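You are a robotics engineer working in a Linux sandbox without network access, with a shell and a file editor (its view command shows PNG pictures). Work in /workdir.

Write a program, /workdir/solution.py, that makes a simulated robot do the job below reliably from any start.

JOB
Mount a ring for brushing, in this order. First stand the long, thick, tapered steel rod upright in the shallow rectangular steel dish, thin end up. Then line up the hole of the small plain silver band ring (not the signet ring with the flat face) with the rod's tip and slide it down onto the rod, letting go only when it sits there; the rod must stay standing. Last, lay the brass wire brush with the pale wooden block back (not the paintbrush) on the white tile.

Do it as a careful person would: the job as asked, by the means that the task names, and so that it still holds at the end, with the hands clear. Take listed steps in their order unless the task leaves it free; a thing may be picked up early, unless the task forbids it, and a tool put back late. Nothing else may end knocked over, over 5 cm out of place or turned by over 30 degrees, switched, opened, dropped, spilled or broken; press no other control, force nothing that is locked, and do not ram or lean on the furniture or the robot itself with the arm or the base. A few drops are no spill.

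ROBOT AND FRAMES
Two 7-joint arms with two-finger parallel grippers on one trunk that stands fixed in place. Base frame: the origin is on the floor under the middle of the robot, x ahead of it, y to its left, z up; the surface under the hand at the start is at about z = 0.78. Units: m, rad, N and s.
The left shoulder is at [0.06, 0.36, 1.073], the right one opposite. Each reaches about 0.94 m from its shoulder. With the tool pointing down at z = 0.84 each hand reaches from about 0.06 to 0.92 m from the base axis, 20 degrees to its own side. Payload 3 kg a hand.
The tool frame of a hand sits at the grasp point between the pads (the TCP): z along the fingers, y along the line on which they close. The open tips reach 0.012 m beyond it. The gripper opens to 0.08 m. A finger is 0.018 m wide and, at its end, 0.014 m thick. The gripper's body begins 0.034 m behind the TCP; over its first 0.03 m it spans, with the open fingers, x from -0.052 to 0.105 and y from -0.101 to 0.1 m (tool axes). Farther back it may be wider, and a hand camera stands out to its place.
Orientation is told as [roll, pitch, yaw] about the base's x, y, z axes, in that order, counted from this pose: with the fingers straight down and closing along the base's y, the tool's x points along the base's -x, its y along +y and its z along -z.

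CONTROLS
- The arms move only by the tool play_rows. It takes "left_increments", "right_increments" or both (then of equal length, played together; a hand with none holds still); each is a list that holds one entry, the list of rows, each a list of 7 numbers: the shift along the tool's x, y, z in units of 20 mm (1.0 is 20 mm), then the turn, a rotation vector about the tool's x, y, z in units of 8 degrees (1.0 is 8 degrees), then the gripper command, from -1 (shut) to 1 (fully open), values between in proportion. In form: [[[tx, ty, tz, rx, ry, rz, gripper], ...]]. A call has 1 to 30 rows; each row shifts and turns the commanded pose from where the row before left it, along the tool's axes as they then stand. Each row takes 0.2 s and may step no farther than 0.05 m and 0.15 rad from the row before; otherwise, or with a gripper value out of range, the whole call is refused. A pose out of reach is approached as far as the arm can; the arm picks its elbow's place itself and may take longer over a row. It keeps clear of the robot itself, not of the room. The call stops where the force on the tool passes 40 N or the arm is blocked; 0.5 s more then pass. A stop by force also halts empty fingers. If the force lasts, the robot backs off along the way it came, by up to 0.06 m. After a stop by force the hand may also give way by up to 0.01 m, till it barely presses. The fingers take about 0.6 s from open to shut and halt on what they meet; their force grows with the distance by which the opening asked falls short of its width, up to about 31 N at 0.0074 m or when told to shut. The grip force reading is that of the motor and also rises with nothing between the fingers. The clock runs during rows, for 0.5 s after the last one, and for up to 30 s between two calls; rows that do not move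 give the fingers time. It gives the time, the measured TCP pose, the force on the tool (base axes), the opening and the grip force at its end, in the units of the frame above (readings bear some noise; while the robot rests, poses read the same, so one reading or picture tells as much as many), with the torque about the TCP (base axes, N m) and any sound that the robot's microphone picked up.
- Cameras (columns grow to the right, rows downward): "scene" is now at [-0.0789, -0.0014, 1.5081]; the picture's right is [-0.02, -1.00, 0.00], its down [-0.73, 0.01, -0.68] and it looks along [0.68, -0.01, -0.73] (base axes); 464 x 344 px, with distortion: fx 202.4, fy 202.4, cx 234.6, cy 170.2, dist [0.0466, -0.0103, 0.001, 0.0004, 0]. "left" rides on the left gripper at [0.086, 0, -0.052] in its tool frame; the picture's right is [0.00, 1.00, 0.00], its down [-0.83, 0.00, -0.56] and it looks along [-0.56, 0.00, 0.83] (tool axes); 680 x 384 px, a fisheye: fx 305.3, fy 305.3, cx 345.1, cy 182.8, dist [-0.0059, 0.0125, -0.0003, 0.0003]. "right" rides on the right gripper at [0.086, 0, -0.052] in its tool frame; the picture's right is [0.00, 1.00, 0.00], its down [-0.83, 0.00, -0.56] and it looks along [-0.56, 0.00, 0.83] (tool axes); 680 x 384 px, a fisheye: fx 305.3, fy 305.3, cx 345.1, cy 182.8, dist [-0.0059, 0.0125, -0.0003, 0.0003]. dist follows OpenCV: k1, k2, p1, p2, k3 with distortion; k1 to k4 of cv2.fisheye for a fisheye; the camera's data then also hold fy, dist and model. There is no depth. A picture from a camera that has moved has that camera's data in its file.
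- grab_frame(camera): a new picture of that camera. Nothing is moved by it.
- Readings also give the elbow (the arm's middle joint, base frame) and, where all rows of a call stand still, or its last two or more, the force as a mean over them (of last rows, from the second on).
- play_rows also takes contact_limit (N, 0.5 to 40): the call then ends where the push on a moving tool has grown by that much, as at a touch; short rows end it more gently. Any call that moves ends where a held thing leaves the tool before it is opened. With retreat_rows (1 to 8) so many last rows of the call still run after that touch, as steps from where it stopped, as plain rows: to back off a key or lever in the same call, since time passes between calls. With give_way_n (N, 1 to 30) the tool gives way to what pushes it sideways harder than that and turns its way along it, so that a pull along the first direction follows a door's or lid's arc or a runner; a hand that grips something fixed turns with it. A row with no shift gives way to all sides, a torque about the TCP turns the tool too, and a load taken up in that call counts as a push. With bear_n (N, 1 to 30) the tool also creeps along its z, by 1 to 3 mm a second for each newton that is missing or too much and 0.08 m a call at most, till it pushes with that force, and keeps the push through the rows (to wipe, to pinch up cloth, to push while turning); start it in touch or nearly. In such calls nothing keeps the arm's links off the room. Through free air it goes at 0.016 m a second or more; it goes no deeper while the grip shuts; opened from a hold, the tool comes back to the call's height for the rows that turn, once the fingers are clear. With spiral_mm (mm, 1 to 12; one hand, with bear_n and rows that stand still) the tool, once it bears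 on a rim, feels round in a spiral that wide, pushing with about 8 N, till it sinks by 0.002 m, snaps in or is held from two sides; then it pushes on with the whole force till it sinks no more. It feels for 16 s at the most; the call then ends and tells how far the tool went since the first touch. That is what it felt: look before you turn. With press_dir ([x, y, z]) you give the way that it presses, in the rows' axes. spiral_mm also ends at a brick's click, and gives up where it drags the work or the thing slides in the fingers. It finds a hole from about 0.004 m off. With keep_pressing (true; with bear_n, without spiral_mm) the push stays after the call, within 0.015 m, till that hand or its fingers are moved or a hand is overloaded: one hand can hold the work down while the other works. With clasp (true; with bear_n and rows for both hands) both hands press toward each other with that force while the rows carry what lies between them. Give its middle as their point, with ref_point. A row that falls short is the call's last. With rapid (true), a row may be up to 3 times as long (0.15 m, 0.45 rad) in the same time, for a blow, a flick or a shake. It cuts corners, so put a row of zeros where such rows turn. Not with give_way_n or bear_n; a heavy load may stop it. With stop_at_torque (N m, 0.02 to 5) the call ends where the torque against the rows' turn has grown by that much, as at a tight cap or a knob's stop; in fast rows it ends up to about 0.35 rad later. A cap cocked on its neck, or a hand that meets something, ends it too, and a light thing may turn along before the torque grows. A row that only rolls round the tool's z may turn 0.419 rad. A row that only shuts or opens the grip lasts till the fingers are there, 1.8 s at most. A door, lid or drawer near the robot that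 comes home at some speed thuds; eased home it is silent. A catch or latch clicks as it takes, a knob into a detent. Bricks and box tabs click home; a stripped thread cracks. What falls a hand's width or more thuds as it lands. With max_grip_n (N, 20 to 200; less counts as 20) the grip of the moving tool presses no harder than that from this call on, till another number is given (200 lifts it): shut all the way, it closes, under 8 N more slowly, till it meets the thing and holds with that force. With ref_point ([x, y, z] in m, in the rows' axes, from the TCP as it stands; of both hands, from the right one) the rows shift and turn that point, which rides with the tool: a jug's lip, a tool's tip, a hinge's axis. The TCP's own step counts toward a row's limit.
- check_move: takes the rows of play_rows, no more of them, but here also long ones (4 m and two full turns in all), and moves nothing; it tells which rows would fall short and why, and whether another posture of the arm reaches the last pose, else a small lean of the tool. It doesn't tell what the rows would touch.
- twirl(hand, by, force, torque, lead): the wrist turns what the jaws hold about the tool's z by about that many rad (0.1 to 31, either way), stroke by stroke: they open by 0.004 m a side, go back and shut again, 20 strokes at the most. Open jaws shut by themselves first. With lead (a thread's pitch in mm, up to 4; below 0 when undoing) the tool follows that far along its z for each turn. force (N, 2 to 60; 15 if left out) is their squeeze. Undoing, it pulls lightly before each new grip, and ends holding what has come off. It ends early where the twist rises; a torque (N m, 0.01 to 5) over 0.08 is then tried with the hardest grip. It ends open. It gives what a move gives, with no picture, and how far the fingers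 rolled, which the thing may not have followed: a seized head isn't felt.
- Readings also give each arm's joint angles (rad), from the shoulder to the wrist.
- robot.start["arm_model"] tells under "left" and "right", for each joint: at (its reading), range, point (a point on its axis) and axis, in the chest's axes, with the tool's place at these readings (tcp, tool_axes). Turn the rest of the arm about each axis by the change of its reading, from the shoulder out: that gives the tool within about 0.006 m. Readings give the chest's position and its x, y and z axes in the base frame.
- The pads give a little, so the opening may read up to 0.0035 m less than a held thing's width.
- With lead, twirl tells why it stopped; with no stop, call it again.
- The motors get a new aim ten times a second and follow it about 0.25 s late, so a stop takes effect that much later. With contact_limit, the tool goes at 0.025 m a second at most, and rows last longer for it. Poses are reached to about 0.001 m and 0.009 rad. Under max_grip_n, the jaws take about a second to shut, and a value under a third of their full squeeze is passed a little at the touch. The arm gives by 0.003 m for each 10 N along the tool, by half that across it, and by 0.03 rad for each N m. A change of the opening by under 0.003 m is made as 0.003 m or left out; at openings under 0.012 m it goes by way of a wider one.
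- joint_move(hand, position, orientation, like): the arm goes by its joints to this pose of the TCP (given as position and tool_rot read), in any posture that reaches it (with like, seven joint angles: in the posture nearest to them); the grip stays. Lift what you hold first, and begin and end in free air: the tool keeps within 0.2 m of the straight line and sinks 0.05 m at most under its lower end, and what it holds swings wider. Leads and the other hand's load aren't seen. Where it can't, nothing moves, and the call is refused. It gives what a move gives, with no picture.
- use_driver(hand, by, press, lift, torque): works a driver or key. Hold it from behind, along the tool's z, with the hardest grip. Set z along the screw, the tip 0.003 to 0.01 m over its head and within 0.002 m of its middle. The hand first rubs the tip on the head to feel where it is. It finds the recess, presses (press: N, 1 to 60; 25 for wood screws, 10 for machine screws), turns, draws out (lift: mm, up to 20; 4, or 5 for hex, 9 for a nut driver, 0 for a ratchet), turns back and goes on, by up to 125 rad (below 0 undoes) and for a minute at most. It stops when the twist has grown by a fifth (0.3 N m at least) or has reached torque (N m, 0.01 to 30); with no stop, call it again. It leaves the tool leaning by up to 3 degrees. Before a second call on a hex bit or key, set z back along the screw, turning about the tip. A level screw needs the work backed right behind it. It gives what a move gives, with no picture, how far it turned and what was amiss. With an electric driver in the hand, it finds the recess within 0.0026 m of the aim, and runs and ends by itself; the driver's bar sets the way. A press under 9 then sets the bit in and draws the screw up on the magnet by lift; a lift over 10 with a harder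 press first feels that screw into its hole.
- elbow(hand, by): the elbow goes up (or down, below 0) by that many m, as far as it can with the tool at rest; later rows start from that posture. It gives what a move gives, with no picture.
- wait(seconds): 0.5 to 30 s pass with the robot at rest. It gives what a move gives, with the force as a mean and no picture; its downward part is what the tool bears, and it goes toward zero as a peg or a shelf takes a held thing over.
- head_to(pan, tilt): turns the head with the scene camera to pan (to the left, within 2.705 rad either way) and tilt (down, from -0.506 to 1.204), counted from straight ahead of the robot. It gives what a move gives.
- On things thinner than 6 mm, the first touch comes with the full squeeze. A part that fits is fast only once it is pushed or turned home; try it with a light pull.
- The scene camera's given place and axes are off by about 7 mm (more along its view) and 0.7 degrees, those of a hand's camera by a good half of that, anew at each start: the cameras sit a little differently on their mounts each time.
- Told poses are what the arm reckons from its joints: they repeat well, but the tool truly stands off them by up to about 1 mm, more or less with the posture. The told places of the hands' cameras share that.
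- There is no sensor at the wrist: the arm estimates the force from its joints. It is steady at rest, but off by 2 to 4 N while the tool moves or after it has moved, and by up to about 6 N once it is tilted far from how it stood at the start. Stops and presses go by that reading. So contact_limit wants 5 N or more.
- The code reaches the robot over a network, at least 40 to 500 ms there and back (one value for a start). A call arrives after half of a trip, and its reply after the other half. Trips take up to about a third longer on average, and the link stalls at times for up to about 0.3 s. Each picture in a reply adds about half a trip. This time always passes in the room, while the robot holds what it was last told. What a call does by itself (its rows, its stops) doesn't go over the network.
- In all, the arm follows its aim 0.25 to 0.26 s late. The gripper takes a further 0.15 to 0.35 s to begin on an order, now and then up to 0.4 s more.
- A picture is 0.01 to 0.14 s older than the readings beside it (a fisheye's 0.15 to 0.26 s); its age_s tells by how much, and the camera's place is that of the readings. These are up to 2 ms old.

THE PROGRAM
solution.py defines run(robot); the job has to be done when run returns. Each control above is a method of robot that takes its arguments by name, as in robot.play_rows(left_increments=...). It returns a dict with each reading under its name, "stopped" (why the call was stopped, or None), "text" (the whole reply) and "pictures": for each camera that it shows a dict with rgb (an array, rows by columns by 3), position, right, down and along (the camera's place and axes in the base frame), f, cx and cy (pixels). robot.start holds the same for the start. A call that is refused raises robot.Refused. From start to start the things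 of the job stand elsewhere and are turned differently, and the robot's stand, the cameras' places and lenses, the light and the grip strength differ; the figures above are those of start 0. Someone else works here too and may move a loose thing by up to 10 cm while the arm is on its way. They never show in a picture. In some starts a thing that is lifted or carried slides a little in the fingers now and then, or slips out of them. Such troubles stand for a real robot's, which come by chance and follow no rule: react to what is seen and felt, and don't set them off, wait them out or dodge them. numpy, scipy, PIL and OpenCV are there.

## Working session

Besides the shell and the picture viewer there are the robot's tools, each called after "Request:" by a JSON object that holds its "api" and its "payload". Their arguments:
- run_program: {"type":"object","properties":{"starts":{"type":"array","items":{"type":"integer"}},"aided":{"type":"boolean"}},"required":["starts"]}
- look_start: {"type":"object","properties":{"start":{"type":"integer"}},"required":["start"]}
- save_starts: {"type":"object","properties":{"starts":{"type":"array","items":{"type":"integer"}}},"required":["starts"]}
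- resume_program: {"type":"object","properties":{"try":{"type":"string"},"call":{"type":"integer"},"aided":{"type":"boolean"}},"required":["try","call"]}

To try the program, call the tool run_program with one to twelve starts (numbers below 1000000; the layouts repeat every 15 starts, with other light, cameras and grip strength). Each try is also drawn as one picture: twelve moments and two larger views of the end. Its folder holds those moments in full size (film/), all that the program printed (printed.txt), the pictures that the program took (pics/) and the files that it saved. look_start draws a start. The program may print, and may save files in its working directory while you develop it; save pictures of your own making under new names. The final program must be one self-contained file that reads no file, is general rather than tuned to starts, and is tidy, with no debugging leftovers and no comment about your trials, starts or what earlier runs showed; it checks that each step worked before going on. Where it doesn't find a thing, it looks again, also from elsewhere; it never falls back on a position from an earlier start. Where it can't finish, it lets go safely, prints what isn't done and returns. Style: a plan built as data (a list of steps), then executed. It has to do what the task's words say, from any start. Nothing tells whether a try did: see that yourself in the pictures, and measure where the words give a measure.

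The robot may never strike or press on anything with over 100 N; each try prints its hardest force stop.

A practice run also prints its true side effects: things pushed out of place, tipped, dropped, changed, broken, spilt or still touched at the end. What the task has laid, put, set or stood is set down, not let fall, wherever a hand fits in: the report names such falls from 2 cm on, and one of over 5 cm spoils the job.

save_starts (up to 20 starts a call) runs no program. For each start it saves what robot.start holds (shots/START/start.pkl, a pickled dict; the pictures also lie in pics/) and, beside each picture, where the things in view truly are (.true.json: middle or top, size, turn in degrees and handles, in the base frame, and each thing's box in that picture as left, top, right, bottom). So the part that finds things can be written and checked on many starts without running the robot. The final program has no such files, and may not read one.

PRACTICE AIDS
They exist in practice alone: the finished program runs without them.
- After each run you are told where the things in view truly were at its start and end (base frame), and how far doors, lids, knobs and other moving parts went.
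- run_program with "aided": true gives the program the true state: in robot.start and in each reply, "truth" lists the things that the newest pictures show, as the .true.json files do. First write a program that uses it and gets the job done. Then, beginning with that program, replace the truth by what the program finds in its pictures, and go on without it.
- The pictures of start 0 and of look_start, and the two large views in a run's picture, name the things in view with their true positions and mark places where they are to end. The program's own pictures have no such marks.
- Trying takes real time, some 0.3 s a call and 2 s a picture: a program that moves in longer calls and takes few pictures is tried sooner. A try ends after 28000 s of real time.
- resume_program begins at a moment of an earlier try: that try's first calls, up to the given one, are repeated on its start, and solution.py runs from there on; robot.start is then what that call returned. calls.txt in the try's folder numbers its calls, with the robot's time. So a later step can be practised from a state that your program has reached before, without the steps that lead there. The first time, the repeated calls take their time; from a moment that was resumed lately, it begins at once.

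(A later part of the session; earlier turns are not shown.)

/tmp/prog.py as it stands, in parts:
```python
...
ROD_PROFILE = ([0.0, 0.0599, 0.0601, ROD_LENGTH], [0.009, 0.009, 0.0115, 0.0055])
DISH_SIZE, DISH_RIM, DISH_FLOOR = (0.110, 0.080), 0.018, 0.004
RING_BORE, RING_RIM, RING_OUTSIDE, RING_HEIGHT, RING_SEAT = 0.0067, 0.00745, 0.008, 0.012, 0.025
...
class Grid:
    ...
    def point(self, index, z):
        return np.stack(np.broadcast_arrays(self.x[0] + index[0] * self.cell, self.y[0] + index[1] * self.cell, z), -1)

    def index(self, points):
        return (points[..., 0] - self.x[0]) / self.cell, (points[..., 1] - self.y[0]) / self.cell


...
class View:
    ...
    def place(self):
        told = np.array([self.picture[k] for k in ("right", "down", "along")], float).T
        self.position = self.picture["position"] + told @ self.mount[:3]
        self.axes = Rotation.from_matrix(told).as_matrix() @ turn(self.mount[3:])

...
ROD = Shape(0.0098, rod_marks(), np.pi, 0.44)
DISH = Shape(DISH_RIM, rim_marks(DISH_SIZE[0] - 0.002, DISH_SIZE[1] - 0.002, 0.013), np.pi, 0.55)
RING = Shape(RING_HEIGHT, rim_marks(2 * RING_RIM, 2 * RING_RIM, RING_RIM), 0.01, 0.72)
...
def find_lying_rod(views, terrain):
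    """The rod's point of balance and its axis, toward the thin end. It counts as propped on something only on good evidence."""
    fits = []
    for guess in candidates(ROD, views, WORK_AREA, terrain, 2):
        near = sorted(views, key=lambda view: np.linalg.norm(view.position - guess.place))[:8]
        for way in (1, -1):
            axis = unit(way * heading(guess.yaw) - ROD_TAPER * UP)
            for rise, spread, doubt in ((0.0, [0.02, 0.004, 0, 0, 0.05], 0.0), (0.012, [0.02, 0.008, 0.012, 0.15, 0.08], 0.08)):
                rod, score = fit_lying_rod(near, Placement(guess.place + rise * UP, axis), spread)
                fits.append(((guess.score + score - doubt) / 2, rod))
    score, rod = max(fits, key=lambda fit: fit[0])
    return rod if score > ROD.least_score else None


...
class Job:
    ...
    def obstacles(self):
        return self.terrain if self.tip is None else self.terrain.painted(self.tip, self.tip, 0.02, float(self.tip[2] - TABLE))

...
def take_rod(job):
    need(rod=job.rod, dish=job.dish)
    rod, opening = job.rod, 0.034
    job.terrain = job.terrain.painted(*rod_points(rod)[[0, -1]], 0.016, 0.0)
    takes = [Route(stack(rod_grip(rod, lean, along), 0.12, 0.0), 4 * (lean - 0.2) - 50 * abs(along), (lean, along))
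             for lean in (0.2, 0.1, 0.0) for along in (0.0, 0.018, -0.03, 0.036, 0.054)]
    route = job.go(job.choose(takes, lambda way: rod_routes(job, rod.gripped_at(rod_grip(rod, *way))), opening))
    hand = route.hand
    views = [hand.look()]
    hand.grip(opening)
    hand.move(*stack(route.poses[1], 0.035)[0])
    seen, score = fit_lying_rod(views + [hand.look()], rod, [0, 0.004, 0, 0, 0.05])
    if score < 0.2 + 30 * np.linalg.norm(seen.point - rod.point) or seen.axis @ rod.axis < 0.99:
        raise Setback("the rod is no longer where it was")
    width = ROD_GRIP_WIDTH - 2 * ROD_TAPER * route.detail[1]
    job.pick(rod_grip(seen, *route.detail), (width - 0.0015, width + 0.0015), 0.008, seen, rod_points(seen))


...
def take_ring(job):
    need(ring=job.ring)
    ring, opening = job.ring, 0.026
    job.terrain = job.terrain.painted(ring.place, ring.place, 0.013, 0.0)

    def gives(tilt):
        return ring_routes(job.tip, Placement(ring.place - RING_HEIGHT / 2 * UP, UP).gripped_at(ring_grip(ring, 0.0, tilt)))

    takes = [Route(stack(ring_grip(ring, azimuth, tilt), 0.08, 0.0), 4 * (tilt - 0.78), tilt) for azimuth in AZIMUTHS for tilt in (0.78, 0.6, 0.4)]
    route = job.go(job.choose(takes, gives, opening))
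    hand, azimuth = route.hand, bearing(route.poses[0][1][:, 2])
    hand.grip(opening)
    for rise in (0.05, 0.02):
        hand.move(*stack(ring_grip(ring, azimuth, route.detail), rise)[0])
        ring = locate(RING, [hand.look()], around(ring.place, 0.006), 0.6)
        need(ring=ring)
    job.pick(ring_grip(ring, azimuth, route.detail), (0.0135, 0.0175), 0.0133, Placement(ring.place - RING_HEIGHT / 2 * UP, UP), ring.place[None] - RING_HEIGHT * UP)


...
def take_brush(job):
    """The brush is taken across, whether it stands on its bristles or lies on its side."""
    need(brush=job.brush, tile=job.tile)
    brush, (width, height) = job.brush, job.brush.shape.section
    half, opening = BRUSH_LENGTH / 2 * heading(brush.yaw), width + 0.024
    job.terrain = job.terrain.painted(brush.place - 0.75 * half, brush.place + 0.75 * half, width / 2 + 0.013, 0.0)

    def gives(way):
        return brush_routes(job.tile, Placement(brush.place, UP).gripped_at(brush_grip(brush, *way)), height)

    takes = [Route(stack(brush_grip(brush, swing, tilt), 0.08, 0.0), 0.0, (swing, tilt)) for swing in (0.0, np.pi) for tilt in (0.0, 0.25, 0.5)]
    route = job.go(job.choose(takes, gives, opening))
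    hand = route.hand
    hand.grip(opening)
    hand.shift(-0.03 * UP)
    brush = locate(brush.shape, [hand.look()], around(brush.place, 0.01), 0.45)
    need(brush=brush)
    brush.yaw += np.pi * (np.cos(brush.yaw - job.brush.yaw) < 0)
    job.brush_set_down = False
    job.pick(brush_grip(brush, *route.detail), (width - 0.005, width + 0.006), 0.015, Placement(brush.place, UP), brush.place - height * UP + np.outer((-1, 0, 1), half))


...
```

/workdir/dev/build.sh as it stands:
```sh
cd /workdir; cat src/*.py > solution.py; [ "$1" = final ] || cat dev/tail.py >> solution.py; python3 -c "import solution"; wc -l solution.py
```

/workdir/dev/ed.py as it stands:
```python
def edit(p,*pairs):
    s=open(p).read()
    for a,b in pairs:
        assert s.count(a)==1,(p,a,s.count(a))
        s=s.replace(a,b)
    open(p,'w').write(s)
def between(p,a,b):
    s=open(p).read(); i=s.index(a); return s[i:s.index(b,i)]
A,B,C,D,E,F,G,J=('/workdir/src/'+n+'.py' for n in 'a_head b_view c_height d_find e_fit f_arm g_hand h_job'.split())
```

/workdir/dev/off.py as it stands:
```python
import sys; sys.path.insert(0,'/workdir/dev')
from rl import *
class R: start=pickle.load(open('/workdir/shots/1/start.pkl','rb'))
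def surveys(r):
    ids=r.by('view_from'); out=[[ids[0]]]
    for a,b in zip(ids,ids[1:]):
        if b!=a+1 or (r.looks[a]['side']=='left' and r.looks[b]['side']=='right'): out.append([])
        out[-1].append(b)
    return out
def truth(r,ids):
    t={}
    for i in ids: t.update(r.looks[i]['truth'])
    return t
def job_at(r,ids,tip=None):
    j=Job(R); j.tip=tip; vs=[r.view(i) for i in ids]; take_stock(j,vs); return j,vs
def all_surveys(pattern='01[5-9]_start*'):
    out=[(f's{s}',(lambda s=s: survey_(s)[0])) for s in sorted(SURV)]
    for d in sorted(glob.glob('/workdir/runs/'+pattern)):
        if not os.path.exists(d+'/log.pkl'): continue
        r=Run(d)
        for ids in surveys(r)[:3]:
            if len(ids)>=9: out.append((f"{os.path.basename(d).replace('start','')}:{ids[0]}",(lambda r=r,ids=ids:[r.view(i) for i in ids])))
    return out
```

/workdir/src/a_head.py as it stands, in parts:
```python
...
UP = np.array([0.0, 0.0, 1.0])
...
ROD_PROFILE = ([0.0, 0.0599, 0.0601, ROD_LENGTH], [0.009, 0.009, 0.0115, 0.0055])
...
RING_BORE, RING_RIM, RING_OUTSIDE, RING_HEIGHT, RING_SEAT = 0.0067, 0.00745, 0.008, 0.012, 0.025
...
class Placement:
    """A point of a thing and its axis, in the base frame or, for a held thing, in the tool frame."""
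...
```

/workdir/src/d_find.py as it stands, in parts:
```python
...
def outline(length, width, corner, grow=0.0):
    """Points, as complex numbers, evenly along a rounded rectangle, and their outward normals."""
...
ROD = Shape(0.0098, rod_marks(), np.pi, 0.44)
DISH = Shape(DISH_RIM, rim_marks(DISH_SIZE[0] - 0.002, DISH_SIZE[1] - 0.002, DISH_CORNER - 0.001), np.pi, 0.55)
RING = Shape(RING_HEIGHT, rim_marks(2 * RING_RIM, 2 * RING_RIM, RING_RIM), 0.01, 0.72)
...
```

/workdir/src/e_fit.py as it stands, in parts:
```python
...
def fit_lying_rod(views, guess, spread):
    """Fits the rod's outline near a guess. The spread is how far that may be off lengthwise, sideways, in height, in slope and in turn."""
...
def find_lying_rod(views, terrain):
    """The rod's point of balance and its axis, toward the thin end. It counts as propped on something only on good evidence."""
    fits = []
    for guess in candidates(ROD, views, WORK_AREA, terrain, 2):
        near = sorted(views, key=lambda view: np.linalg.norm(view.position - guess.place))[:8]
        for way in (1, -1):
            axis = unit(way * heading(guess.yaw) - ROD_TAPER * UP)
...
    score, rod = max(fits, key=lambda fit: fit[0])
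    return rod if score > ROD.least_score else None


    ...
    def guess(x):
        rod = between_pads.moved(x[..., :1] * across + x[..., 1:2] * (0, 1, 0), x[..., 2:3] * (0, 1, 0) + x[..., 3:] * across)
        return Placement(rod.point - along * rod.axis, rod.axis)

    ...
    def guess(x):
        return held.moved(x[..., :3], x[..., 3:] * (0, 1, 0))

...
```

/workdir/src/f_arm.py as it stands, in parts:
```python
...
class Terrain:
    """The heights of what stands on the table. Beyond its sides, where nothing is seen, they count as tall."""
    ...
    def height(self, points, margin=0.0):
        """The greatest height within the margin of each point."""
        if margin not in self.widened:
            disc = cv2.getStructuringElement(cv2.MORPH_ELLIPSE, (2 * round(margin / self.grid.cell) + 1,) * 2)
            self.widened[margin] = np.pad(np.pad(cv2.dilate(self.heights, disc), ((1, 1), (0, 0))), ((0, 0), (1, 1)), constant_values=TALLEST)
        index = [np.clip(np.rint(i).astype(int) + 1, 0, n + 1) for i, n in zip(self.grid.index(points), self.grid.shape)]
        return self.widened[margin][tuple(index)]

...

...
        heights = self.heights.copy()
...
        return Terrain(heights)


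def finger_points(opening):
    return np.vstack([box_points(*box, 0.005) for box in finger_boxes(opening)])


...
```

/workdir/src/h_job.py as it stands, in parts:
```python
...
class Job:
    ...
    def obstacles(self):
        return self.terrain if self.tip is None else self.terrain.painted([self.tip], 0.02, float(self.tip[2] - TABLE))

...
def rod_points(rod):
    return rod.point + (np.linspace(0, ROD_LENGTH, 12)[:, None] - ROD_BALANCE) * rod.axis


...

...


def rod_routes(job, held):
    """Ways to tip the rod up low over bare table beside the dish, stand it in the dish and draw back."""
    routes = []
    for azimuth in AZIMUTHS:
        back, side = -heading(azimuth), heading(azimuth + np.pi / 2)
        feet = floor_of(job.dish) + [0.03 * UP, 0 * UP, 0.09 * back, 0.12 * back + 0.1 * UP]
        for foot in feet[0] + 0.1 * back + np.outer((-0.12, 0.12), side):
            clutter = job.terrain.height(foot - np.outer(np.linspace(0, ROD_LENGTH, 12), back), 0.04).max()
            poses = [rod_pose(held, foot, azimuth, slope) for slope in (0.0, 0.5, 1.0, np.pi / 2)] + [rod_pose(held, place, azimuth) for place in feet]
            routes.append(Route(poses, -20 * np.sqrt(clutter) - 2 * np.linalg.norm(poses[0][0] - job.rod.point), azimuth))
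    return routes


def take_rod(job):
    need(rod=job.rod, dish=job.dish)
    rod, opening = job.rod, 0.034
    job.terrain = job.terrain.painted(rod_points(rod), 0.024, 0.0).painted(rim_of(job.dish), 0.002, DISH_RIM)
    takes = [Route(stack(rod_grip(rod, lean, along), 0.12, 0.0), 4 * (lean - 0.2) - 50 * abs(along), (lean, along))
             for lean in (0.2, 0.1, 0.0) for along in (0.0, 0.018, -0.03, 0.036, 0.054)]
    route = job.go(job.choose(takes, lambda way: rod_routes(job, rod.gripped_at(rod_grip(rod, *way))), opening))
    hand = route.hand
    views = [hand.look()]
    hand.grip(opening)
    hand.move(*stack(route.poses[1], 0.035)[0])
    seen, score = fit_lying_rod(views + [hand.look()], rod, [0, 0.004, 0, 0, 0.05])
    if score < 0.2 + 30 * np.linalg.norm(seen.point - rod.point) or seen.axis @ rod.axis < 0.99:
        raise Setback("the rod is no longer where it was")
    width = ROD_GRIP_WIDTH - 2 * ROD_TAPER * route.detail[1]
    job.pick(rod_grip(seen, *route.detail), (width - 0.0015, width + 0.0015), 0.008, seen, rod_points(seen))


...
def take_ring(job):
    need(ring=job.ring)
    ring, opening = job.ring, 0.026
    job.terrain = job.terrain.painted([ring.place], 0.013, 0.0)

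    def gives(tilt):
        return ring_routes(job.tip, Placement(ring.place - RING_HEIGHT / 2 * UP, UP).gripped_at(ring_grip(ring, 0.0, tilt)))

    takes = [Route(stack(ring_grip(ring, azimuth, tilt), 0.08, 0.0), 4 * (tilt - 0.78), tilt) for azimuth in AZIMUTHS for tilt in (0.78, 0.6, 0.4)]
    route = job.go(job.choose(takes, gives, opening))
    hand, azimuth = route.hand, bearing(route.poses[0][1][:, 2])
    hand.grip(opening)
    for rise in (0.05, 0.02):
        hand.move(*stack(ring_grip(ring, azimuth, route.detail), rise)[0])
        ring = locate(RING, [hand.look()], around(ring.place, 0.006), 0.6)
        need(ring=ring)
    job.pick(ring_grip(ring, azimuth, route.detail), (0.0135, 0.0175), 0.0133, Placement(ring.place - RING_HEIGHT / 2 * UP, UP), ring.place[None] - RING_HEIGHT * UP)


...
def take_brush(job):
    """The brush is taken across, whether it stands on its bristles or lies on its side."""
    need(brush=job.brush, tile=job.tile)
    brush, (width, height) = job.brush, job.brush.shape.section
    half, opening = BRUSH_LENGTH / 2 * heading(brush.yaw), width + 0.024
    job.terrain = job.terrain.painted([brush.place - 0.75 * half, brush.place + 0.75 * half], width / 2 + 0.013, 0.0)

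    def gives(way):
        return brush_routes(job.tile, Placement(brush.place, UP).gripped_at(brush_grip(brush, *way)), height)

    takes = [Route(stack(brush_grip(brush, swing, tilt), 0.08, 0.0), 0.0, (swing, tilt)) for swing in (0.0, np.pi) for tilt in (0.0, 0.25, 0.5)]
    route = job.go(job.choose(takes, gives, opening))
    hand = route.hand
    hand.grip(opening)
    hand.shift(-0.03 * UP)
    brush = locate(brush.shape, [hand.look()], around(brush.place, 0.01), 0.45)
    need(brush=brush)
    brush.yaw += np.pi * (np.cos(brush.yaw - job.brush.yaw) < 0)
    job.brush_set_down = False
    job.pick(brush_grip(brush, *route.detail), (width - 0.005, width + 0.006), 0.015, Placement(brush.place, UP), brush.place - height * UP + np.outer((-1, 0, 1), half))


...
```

```bash
cd /workdir && cat > /tmp/e2.py <<'E'
import sys; sys.path.insert(0,'/workdir/dev')
from ed import *
edit(E,(between(E,'            for rise, spread, doubt in','    score, rod = max(fits'),'''            rod, score = fit_lying_rod(near, Placement(guess.place, axis), [0.02, 0.004, 0, 0, 0.05])
            fits.append(((guess.score + score) / 2, rod))
            rod, score = fit_lying_rod(near, Placement(guess.place + 0.012 * UP, axis), [0.02, 0.008, 0.012, 0.15, 0.08])
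            if rod.point[2] > guess.place[2] + 0.002:
                fits.append(((guess.score + score - 0.08) / 2, rod))
'''))
edit(F,(between(F,'    def painted(','def finger_points'),'''    def painted(self, points, radius, height):
        """A copy in which a round-ended stroke through the points has this height."""
        heights = self.heights.copy()
        corners = np.int32(np.rint(self.grid.index(np.array([points[0], *points]))[::-1]).T)
        cv2.polylines(heights, [corners.copy()], False, height, round(2 * radius / self.grid.cell))
        return Terrain(heights)


'''))
edit(J,('painted(self.tip, self.tip, 0.02','painted([self.tip], 0.02'),
('painted(ring.place, ring.place, 0.013','painted([ring.place], 0.013'),
('painted(brush.place - 0.75 * half, brush.place + 0.75 * half, width','painted([brush.place - 0.75 * half, brush.place + 0.75 * half], width'),
('painted(*rod_points(rod)[[0, -1]], 0.016, 0.0)','painted(rod_points(rod), 0.024, 0.0).painted(rim_of(job.dish), 0.002, DISH_RIM)'),
('def rod_routes(','''def rim_of(dish):
    rim = outline(*DISH_SIZE, DISH_CORNER, -0.002)[0] * np.exp(1j * dish.yaw)
    return dish.place[:2] + np.column_stack([rim.real, rim.imag])


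def rod_routes('''))
edit(A,('DISH_SIZE, DISH_RIM, DISH_FLOOR = (0.110, 0.080), 0.018, 0.004','DISH_SIZE, DISH_CORNER, DISH_RIM, DISH_FLOOR = (0.110, 0.080), 0.014, 0.018, 0.004'))
edit(D,('DISH_SIZE[1] - 0.002, 0.013)','DISH_SIZE[1] - 0.002, DISH_CORNER - 0.001)'))
E
python3 /tmp/e2.py && sh dev/build.sh && rm -f /tmp/stock_016_33:0.pkl /tmp/stock_016_35:20.pkl; export OMP_NUM_THREADS=1 OPENBLAS_NUM_THREADS=1; (timeout 560 dev/py dev/t_plan.py 0 > /tmp/p0.txt 2>&1 &  sleep 3; timeout 555 dev/py dev/t_plan.py 1 > /tmp/p1.txt 2>&1; wait); cat /tmp/p0.txt /tmp/p1.txt | grep -v '^ ' | sed 's/ q\[.*|/ |/' | cut -c1-200
```

```text
1443 solution.py
s15 [0.668 0.063 0.79 ] 61 -0.04 dish [ 0.66 -0.16] 4s right m-0.96 d[0.2 0. ] | m-0.73 az340 at[ 0.61 -0.01]
s17 [0.619 0.071 0.79 ] -176 -0.04 dish [ 0.6  -0.18] 4s right m-1.11 d[0.1 0. ] | m-1.00 az320 at[ 0.6  -0.03]
s19 [0.675 0.037 0.79 ] -28 -0.04 dish [ 0.66 -0.37] 2s right m-0.45 d[0.2 0. ] | m-1.00 az320 at[ 0.66 -0.21]
s21 [ 0.664 -0.145  0.79 ] -89 -0.04 dish [ 0.56 -0.32] 1s right m-0.20 d[0.2 0. ] | m-0.40 az310 at[ 0.59 -0.16]
s23 [ 0.657 -0.087  0.79 ] -59 -0.04 dish [ 0.65 -0.31] 1s right m-0.26 d[0.2 0. ] | m-0.64 az320 at[ 0.65 -0.15]
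s25 [0.679 0.093 0.79 ] -11 -0.04 dish [ 0.6  -0.24] 2s left m-0.36 d[0.2 0. ] | m-1.00 az0 at[ 0.49 -0.12]
s29 [ 0.661 -0.144  0.79 ] -87 -0.04 dish [ 0.56 -0.27] 1s right m-0.20 d[0.2 0. ] | m-0.29 az320 at[ 0.56 -0.11]
015_31:0 [0.636 0.093 0.79 ] -93 -0.04 dish [ 0.65 -0.29] 3s right m-0.33 d[0.2 0. ] | m-0.95 az320 at[ 0.65 -0.13]
015_7:0 [0.63  0.011 0.79 ] -63 -0.04 dish [ 0.61 -0.19] 1s right m-0.85 d[0.2 0. ] | m-0.72 az320 at[ 0.61 -0.03]
016_33:0 [0.679 0.07  0.79 ] 19 -0.04 dish [ 0.62 -0.27] 5s right m-0.92 d[0.2 0. ] | m-0.81 az320 at[ 0.62 -0.11]
016_33:44 no rod
016_35:20 [0.644 0.074 0.79 ] 51 -0.04 dish [ 0.61 -0.31] 3s right m-0.57 d[0.2 0. ] | m-0.87 az320 at[ 0.61 -0.16]
016_36:0 [ 0.657 -0.143  0.79 ] -88 -0.04 dish [ 0.56 -0.31] 1s right m-0.20 d[0.2 0. ] | m-0.40 az310 at[ 0.59 -0.16]
016_39:0 [0.643 0.045 0.79 ] 111 -0.04 dish [ 0.64 -0.28] 4s right m-1.27 d[0.1 0. ] | m-0.78 az330 at[ 0.61 -0.13]
016_40:18 [0.68  0.092 0.79 ] -10 -0.04 dish [ 0.6  -0.24] 2s left m-0.36 d[0.2 0. ] | m-0.96 az0 at[ 0.49 -0.12]
016_41:0 [0.651 0.049 0.79 ] 75 -0.04 dish [ 0.62 -0.17] 4s right m-1.15 d[0.2 0. ] | m-0.77 az320 at[ 0.62 -0.01]
016_41:40 [0.65  0.049 0.79 ] 75 -0.04 dish [ 0.62 -0.17] 4s right m-1.15 d[0.2 0. ] | m-0.77 az320 at[ 0.62 -0.01]
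017_38:20 [ 0.657 -0.089  0.79 ] -59 -0.04 dish [ 0.65 -0.31] 1s right m-0.25 d[0.2 0. ] | m-0.64 az320 at[ 0.65 -0.15]
017_40:0 [0.681 0.093 0.79 ] -10 -0.04 dish [ 0.6  -0.24] 2s left m-0.36 d[0.2 0. ] | m-0.96 az0 at[ 0.49 -0.12]
017_42:0 [0.621 0.098 0.79 ] -98 -0.04 dish [ 0.66 -0.2 ] 4s right m-0.31 d[0.2 0. ] | m-0.88 az340 at[ 0.6  -0.05]
018_44:0 [ 0.663 -0.144  0.79 ] -87 -0.04 dish [ 0.56 -0.27] 2s right m-0.21 d[0.2 0. ] | m-0.29 az320 at[ 0.56 -0.11]
018_46:0 [0.635 0.095 0.79 ] -93 -0.04 dish [ 0.65 -0.29] 3s right m-0.33 d[0.2 0. ] | m-0.95 az320 at[ 0.64 -0.13]
s16 [0.636 0.095 0.79 ] -93 -0.04 dish [ 0.65 -0.29] 3s right m-0.33 d[0.2 0. ] | m-0.95 az320 at[ 0.65 -0.13]
s18 [0.678 0.07  0.79 ] 19 -0.04 dish [ 0.62 -0.27] 5s right m-0.90 d[0.2 0. ] | m-0.81 az320 at[ 0.62 -0.11]
s20 [0.65  0.069 0.79 ] 52 -0.04 dish [ 0.61 -0.32] 3s right m-0.60 d[0.2 0. ] | m-0.86 az320 at[ 0.61 -0.16]
s22 [0.63  0.012 0.79 ] -63 -0.04 dish [ 0.61 -0.19] 1s right m-0.80 d[0.2 0. ] | m-0.72 az320 at[ 0.61 -0.03]
s24 [0.645 0.045 0.79 ] 112 -0.04 dish [ 0.64 -0.28] 4s right m-1.27 d[0.1 0. ] | m-0.79 az330 at[ 0.61 -0.13]
s26 [0.649 0.048 0.79 ] 75 -0.04 dish [ 0.62 -0.17] 4s right m-1.13 d[0.2 0. ] | m-0.76 az320 at[ 0.62 -0.01]
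015_30:0 [0.667 0.063 0.79 ] 62 -0.04 dish [ 0.66 -0.16] 4s right m-0.96 d[0.2 0. ] | m-0.77 az340 at[ 0.61 -0.01]
015_4:0 [0.675 0.036 0.79 ] -28 -0.04 dish [ 0.66 -0.37] 2s right m-0.45 d[0.2 0. ] | m-1.00 az320 at[ 0.65 -0.21]
016_32:0 [0.618 0.071 0.79 ] -176 -0.04 dish [ 0.6  -0.18] 4s right m-1.11 d[0.1 0. ] | m-1.05 az320 at[ 0.6  -0.03]
016_33:26 no rod
016_35:0 [0.649 0.07  0.79 ] 53 -0.04 dish [ 0.61 -0.32] 2s right m-0.61 d[0.2 0. ] | m-0.86 az320 at[ 0.61 -0.16]
016_35:47 no rod
016_36:26 no rod
016_40:0 [0.681 0.092 0.79 ] -10 -0.04 dish [ 0.6  -0.24] 2s left m-0.36 d[0.2 0. ] | m-0.96 az0 at[ 0.49 -0.12]
016_40:36 [0.681 0.092 0.79 ] -10 -0.04 dish [ 0.6  -0.24] 2s left m-0.36 d[0.2 0. ] | m-0.96 az0 at[ 0.49 -0.12]
016_41:20 [0.65 0.05 0.79] 74 -0.04 dish [ 0.62 -0.17] 4s right m-1.11 d[0.2 0. ] | m-0.77 az320 at[ 0.62 -0.01]
017_38:0 [ 0.657 -0.089  0.79 ] -60 -0.04 dish [ 0.65 -0.31] 1s right m-0.25 d[0.2 0. ] | m-0.64 az320 at[ 0.65 -0.15]
017_38:53 no rod
017_41:0 [0.651 0.049 0.79 ] 75 -0.04 dish [ 0.62 -0.17] 4s right m-1.15 d[0.2 0. ] | m-0.77 az320 at[ 0.62 -0.01]
018_43:0 [0.666 0.076 0.79 ] 34 -0.04 dish [ 0.65 -0.24] 2s left m-0.30 d[0.2 0. ] | m-0.96 az10 at[ 0.53 -0.14]
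018_45:0 [0.667 0.066 0.79 ] 62 -0.04 dish [ 0.66 -0.16] 6s right m-0.99 d[0.2 0. ] | m-0.73 az340 at[ 0.61 -0.01]
018_47:0 [0.617 0.072 0.79 ] -176 -0.04 dish [ 0.6  -0.18] 6s right m-1.11 d[0.1 0. ] | m-1.08 az320 at[ 0.6  -0.02]
019_48:21 [ 0.751 -0.091  0.79 ] -44 -0.04 dish [ 0.61 -0.38] 2s right m-0.46 d[0.2 0. ] | m-0.70 az310 at[ 0.63 -0.22]
019_49:0 [0.675 0.036 0.79 ] -28 -0.04 dish [ 0.66 -0.37] 2s right m-0.45 d[0.2 0. ] | m-1.00 az320 at[ 0.65 -0.21]
```

```bash
cd /workdir && pgrep -fa t_plan; sh dev/build.sh && grep -c scen solution.py; grep -n "practice" solution.py | head -3
```

```text
1443 solution.py
0
```

Request:
{"api": "run_program", "payload": {"starts": [48,49,50,51], "aided": true}}

```text
start 48: the program ran to its end; ended at 364 s after 209 calls; force stops 0; side effects: none; picture: runs/020_start48/film.png
truly, at the start (base frame, m): ring mandrel middle [0.685, 0.071, 0.789], turned -162.0 degrees; done dish top [0.623, -0.273, 0.784], turned 27.0 degrees; plain band ring middle [0.271, 0.25, 0.786], turned 74.0 degrees; brass wire brush middle [0.386, -0.165, 0.798], turned 124.0 degrees; white tile top [0.295, 0.143, 0.786], turned -94.0 degrees; polishing mop middle [0.52, 0.283, 0.888], turned to -0.0 degrees (shut 0.0, open 360.0); steel dish middle [0.623, -0.273, 0.789], turned 27.0 degrees; square needle file middle [0.489, -0.254, 0.783], turned -92.0 degrees; round needle file middle [0.467, -0.246, 0.783], turned -89.0 degrees; bench polisher middle [0.52, 0.42, 0.859], turned -90.0 degrees; flat needle file middle [0.445, -0.238, 0.783], turned -86.0 degrees; fine emery stick middle [0.454, 0.199, 0.783], turned -89.0 degrees; round-nose pliers handle middle [0.464, -0.411, 0.783], turned to 0.0 degrees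 (shut 0.0, open 28.0); polisher switch middle [0.456, 0.385, 0.809], turned to 13.0 degrees (shut 13.0, open -13.0); round-nose pliers middle [0.47, -0.423, 0.784], turned 6.0 degrees; pink plastic bowl middle [0.505, -0.015, 0.8], turned -90.0 degrees
truly, at the end (base frame, m): ring mandrel middle [0.622, -0.273, 0.894], turned 82.0 degrees; done dish top [0.623, -0.273, 0.784], turned 27.0 degrees; plain band ring middle [0.622, -0.273, 0.979], turned 1.0 degrees; brass wire brush middle [0.298, 0.148, 0.805], turned -177.0 degrees; white tile top [0.295, 0.143, 0.786], turned -94.0 degrees; bath lid middle [0.469, -0.79, 0.908], turned to -0.0 degrees (shut 0.0, open 105.0); steel bench block middle [0.365, -0.53, 0.79], turned -82.0 degrees; scale tare button middle [0.439, -0.615, 0.799], slid to -0.0 (shut 0.0, open 0.002); bench polisher middle [0.52, 0.42, 0.859], turned -90.0 degrees; ultrasonic bath middle [0.47, -0.79, 0.842], turned -90.0 degrees; bench polisher plug middle [0.62, 0.637, 0.885], turned 0.0 degrees; soldering brick middle [0.281, -0.364, 0.798], turned -90.0 degrees; scale middle [0.525, -0.56, 0.789], turned -90.0 degrees; bath switch middle [0.41, -0.84, 0.816], turned to 13.0 degrees (shut 13.0, open -13.0); rouge bar middle [0.37, 0.37, 0.791], turned -75.0 degrees; round-nose pliers middle [0.47, -0.423, 0.784], turned 6.0 degrees
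truly, parts that move: polishing mop turns from 0 (shut) to 360 (open) degrees: -0 at the start, -0 to -0 on the way, -0 at the end; round-nose pliers handle turns from 0 (shut) to 28 (open) degrees: 0 at the start, 0 to 0 on the way, 0 at the end; polisher switch turns from 13 (shut) to -13 (open) degrees: 13 at the start, 13 to 13 on the way, 13 at the end; flat-nose pliers handle turns from 0 (shut) to 28 (open) degrees: 0 at the start, 0 to 0 on the way, 0 at the end; scale tare button slides from 0 (shut) to 2 (open) mm: -0 at the start, -0 to -0 on the way, -0 at the end; tweezers arm turns from 0 (shut) to 4 (open) degrees: 0 at the start, 0 to 0 on the way, 0 at the end; bath lid turns from 0 (shut) to 105 (open) degrees: -0 at the start, -0 to -0 on the way, -0 at the end; catch drawer slides from 0 (shut) to 270 (open) mm: 0 at the start, 0 to 0 on the way, 0 at the end
END clock 364.2

start 49: the program ran to its end; ended at 602 s after 424 calls; force stops 0; side effects: none; picture: runs/020_start49/film.png
truly, at the start (base frame, m): ring mandrel middle [0.679, 0.034, 0.789], turned 152.0 degrees; done dish top [0.658, -0.37, 0.784], turned 51.0 degrees; plain band ring middle [0.213, 0.094, 0.786], turned 2.0 degrees; brass wire brush middle [0.241, -0.224, 0.798], turned -165.0 degrees; white tile top [0.295, 0.143, 0.786], turned -94.0 degrees; polishing mop middle [0.52, 0.283, 0.888], turned to -0.0 degrees (shut 0.0, open 360.0); steel dish middle [0.658, -0.37, 0.789], turned 51.0 degrees; square needle file middle [0.489, -0.254, 0.783], turned -92.0 degrees; round-nose pliers handle middle [0.464, -0.411, 0.783], turned to 0.0 degrees (shut 0.0, open 28.0); round needle file middle [0.467, -0.246, 0.783], turned -89.0 degrees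; round-nose pliers middle [0.47, -0.423, 0.784], turned 6.0 degrees; flat needle file middle [0.445, -0.238, 0.783], turned -86.0 degrees; bench polisher middle [0.52, 0.42, 0.859], turned -90.0 degrees; fine emery stick middle [0.454, 0.199, 0.783], turned -89.0 degrees; scale middle [0.525, -0.56, 0.789], turned -90.0 degrees; flat-nose pliers middle [0.35, -0.228, 0.784], turned 9.0 degrees
truly, at the end (base frame, m): ring mandrel middle [0.66, -0.367, 0.894], turned 92.0 degrees; done dish top [0.658, -0.37, 0.784], turned 51.0 degrees; plain band ring middle [0.66, -0.367, 0.979], turned -52.0 degrees; brass wire brush middle [0.296, 0.148, 0.805], turned -176.0 degrees; white tile top [0.295, 0.143, 0.786], turned -94.0 degrees; bath lid middle [0.469, -0.79, 0.908], turned to -0.0 degrees (shut 0.0, open 105.0); steel bench block middle [0.365, -0.53, 0.79], turned -82.0 degrees; scale tare button middle [0.439, -0.615, 0.799], slid to -0.0 (shut 0.0, open 0.002); bench polisher middle [0.52, 0.42, 0.859], turned -90.0 degrees; ultrasonic bath middle [0.47, -0.79, 0.842], turned -90.0 degrees; bench polisher plug middle [0.62, 0.637, 0.885], turned 0.0 degrees; soldering brick middle [0.281, -0.364, 0.798], turned -90.0 degrees; scale middle [0.525, -0.56, 0.789], turned -90.0 degrees; bath switch middle [0.41, -0.84, 0.816], turned to 13.0 degrees (shut 13.0, open -13.0); polisher switch middle [0.456, 0.385, 0.809], turned to 13.0 degrees (shut 13.0, open -13.0); rouge bar middle [0.37, 0.37, 0.791], turned -75.0 degrees
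truly, parts that move: polishing mop turns from 0 (shut) to 360 (open) degrees: -0 at the start, -0 to -0 on the way, -0 at the end; round-nose pliers handle turns from 0 (shut) to 28 (open) degrees: 0 at the start, 0 to 0 on the way, 0 at the end; polisher switch turns from 13 (shut) to -13 (open) degrees: 13 at the start, 13 to 13 on the way, 13 at the end; flat-nose pliers handle turns from 0 (shut) to 28 (open) degrees: 0 at the start, 0 to 0 on the way, 0 at the end; tweezers arm turns from 0 (shut) to 4 (open) degrees: 0 at the start, 0 to 0 on the way, 0 at the end; scale tare button slides from 0 (shut) to 2 (open) mm: -0 at the start, -0 to -0 on the way, -0 at the end; bath lid turns from 0 (shut) to 105 (open) degrees: -0 at the start, -0 to -0 on the way, -0 at the end; bath switch turns from 13 (shut) to -13 (open) degrees: 13 at the start, 13 to 13 on the way, 13 at the end
Could not stand the rod in the dish: the thing slipped out of the fingers
Could not slide the ring onto the rod: there is no clear way for the arm
END clock 602.4

start 50: the program ran to its end; ended at 658 s after 439 calls; force stops 0; side effects: none; picture: runs/020_start50/film.png
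truly, at the start (base frame, m): ring mandrel middle [0.653, 0.073, 0.79], turned -128.0 degrees; done dish top [0.612, -0.316, 0.784], turned -68.0 degrees; plain band ring middle [0.478, 0.174, 0.786], turned -2.0 degrees; brass wire brush middle [0.241, -0.224, 0.798], turned -165.0 degrees; white tile top [0.295, 0.143, 0.786], turned -94.0 degrees; polishing mop middle [0.52, 0.283, 0.888], turned to -0.0 degrees (shut 0.0, open 360.0); square needle file middle [0.489, -0.254, 0.783], turned -92.0 degrees; round needle file middle [0.467, -0.246, 0.783], turned -89.0 degrees; flat needle file middle [0.445, -0.238, 0.783], turned -86.0 degrees; flat-nose pliers middle [0.35, -0.228, 0.784], turned 9.0 degrees; fine emery stick middle [0.454, 0.199, 0.783], turned -89.0 degrees; flat-nose pliers handle middle [0.35, -0.217, 0.783], turned to 0.0 degrees (shut 0.0, open 28.0); coarse emery stick middle [0.428, 0.199, 0.783], turned -93.0 degrees; steel dish middle [0.612, -0.316, 0.789], turned -68.0 degrees; bench polisher middle [0.52, 0.42, 0.859], turned -90.0 degrees; polisher switch middle [0.456, 0.385, 0.809], turned to 13.0 degrees (shut 13.0, open -13.0)
truly, at the end (base frame, m): ring mandrel middle [0.613, -0.316, 0.894], turned -152.0 degrees; done dish top [0.612, -0.316, 0.784], turned -68.0 degrees; plain band ring middle [0.613, -0.316, 0.979], turned 126.0 degrees; brass wire brush middle [0.298, 0.146, 0.805], turned 5.0 degrees; white tile top [0.295, 0.143, 0.786], turned -94.0 degrees; bath lid middle [0.469, -0.79, 0.908], turned to -0.0 degrees (shut 0.0, open 105.0); steel bench block middle [0.365, -0.53, 0.79], turned -82.0 degrees; scale tare button middle [0.439, -0.615, 0.799], slid to -0.0 (shut 0.0, open 0.002); bench polisher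 middle [0.52, 0.42, 0.859], turned -90.0 degrees; ultrasonic bath middle [0.47, -0.79, 0.842], turned -90.0 degrees; bench polisher plug middle [0.62, 0.637, 0.885], turned 0.0 degrees; soldering brick middle [0.281, -0.364, 0.798], turned -90.0 degrees; scale middle [0.525, -0.56, 0.789], turned -90.0 degrees; bath switch middle [0.41, -0.84, 0.816], turned to 13.0 degrees (shut 13.0, open -13.0); rouge bar middle [0.37, 0.37, 0.791], turned -75.0 degrees; polisher switch middle [0.456, 0.385, 0.809], turned to 13.0 degrees (shut 13.0, open -13.0)
truly, parts that move: polishing mop turns from 0 (shut) to 360 (open) degrees: -0 at the start, -0 to -0 on the way, -0 at the end; flat-nose pliers handle turns from 0 (shut) to 28 (open) degrees: 0 at the start, 0 to 0 on the way, 0 at the end; polisher switch turns from 13 (shut) to -13 (open) degrees: 13 at the start, 13 to 13 on the way, 13 at the end; round-nose pliers handle turns from 0 (shut) to 28 (open) degrees: 0 at the start, 0 to 0 on the way, 0 at the end; tweezers arm turns from 0 (shut) to 4 (open) degrees: 0 at the start, 0 to 0 on the way, 0 at the end; scale tare button slides from 0 (shut) to 2 (open) mm: -0 at the start, -0 to -0 on the way, -0 at the end; bath lid turns from 0 (shut) to 105 (open) degrees: -0 at the start, -0 to -0 on the way, -0 at the end; catch drawer slides from 0 (shut) to 270 (open) mm: 0 at the start, 0 to 0 on the way, 0 at the end
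Could not slide the ring onto the rod: the ring is not to be seen
Could not slide the ring onto the rod: the hand fell short of its aim
END clock 657.4

start 51: the program ran to its end; ended at 429 s after 303 calls; force stops 0; side effects: none; picture: runs/020_start51/film.png
truly, at the start (base frame, m): ring mandrel middle [0.658, -0.148, 0.79], turned 92.0 degrees; done dish top [0.564, -0.315, 0.784], turned -80.0 degrees; plain band ring middle [0.489, 0.103, 0.786], turned 151.0 degrees; brass wire brush middle [0.41, -0.305, 0.798], turned 96.0 degrees; white tile top [0.295, 0.143, 0.786], turned -94.0 degrees; polishing mop middle [0.52, 0.283, 0.888], turned to -0.0 degrees (shut 0.0, open 360.0); fine emery stick middle [0.454, 0.2, 0.783], turned -89.0 degrees; coarse emery stick middle [0.428, 0.2, 0.783], turned -93.0 degrees; pink plastic bowl middle [0.505, -0.015, 0.8], turned -90.0 degrees; borax cake middle [0.505, -0.015, 0.794], turned -90.0 degrees; steel dish middle [0.564, -0.315, 0.789], turned -80.0 degrees; round-nose pliers handle middle [0.464, -0.411, 0.783], turned to 0.0 degrees (shut 0.0, open 28.0); round-nose pliers middle [0.471, -0.423, 0.784], turned 6.0 degrees; bench polisher middle [0.52, 0.42, 0.859], turned -90.0 degrees; square needle file middle [0.489, -0.254, 0.783], turned -92.0 degrees; round needle file middle [0.467, -0.246, 0.783], turned -89.0 degrees
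truly, at the end (base frame, m): ring mandrel middle [0.564, -0.316, 0.894], turned 81.0 degrees; done dish top [0.564, -0.315, 0.784], turned -80.0 degrees; plain band ring middle [0.564, -0.316, 0.979], turned -65.0 degrees; brass wire brush middle [0.295, 0.147, 0.805], turned -176.0 degrees; white tile top [0.295, 0.143, 0.786], turned -94.0 degrees; bath lid middle [0.469, -0.79, 0.908], turned to -0.0 degrees (shut 0.0, open 105.0); steel bench block middle [0.365, -0.53, 0.79], turned -82.0 degrees; scale tare button middle [0.439, -0.615, 0.799], slid to -0.0 (shut 0.0, open 0.002); bench polisher middle [0.52, 0.42, 0.859], turned -90.0 degrees; ultrasonic bath middle [0.47, -0.79, 0.842], turned -90.0 degrees; bench polisher plug middle [0.62, 0.638, 0.885], turned 0.0 degrees; soldering brick middle [0.281, -0.364, 0.798], turned -90.0 degrees; scale middle [0.525, -0.56, 0.789], turned -90.0 degrees; bath switch middle [0.41, -0.84, 0.816], turned to 13.0 degrees (shut 13.0, open -13.0); rouge bar middle [0.37, 0.37, 0.791], turned -75.0 degrees; round-nose pliers middle [0.471, -0.423, 0.784], turned 6.0 degrees
truly, parts that move: polishing mop turns from 0 (shut) to 360 (open) degrees: -0 at the start, -0 to -0 on the way, -0 at the end; round-nose pliers handle turns from 0 (shut) to 28 (open) degrees: 0 at the start, 0 to 0 on the way, 0 at the end; polisher switch turns from 13 (shut) to -13 (open) degrees: 13 at the start, 13 to 13 on the way, 13 at the end; flat-nose pliers handle turns from 0 (shut) to 28 (open) degrees: 0 at the start, 0 to 0 on the way, 0 at the end; scale tare button slides from 0 (shut) to 2 (open) mm: -0 at the start, -0 to -0 on the way, -0 at the end; tweezers arm turns from 0 (shut) to 4 (open) degrees: 0 at the start,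 0 to 0 on the way, 0 at the end; bath lid turns from 0 (shut) to 105 (open) degrees: -0 at the start, -0 to -0 on the way, -0 at the end; catch drawer slides from 0 (shut) to 270 (open) mm: 0 at the start, 0 to 0 on the way, 0 at the end
Could not slide the ring onto the rod: the ring is not to be seen
END clock 428.8
```

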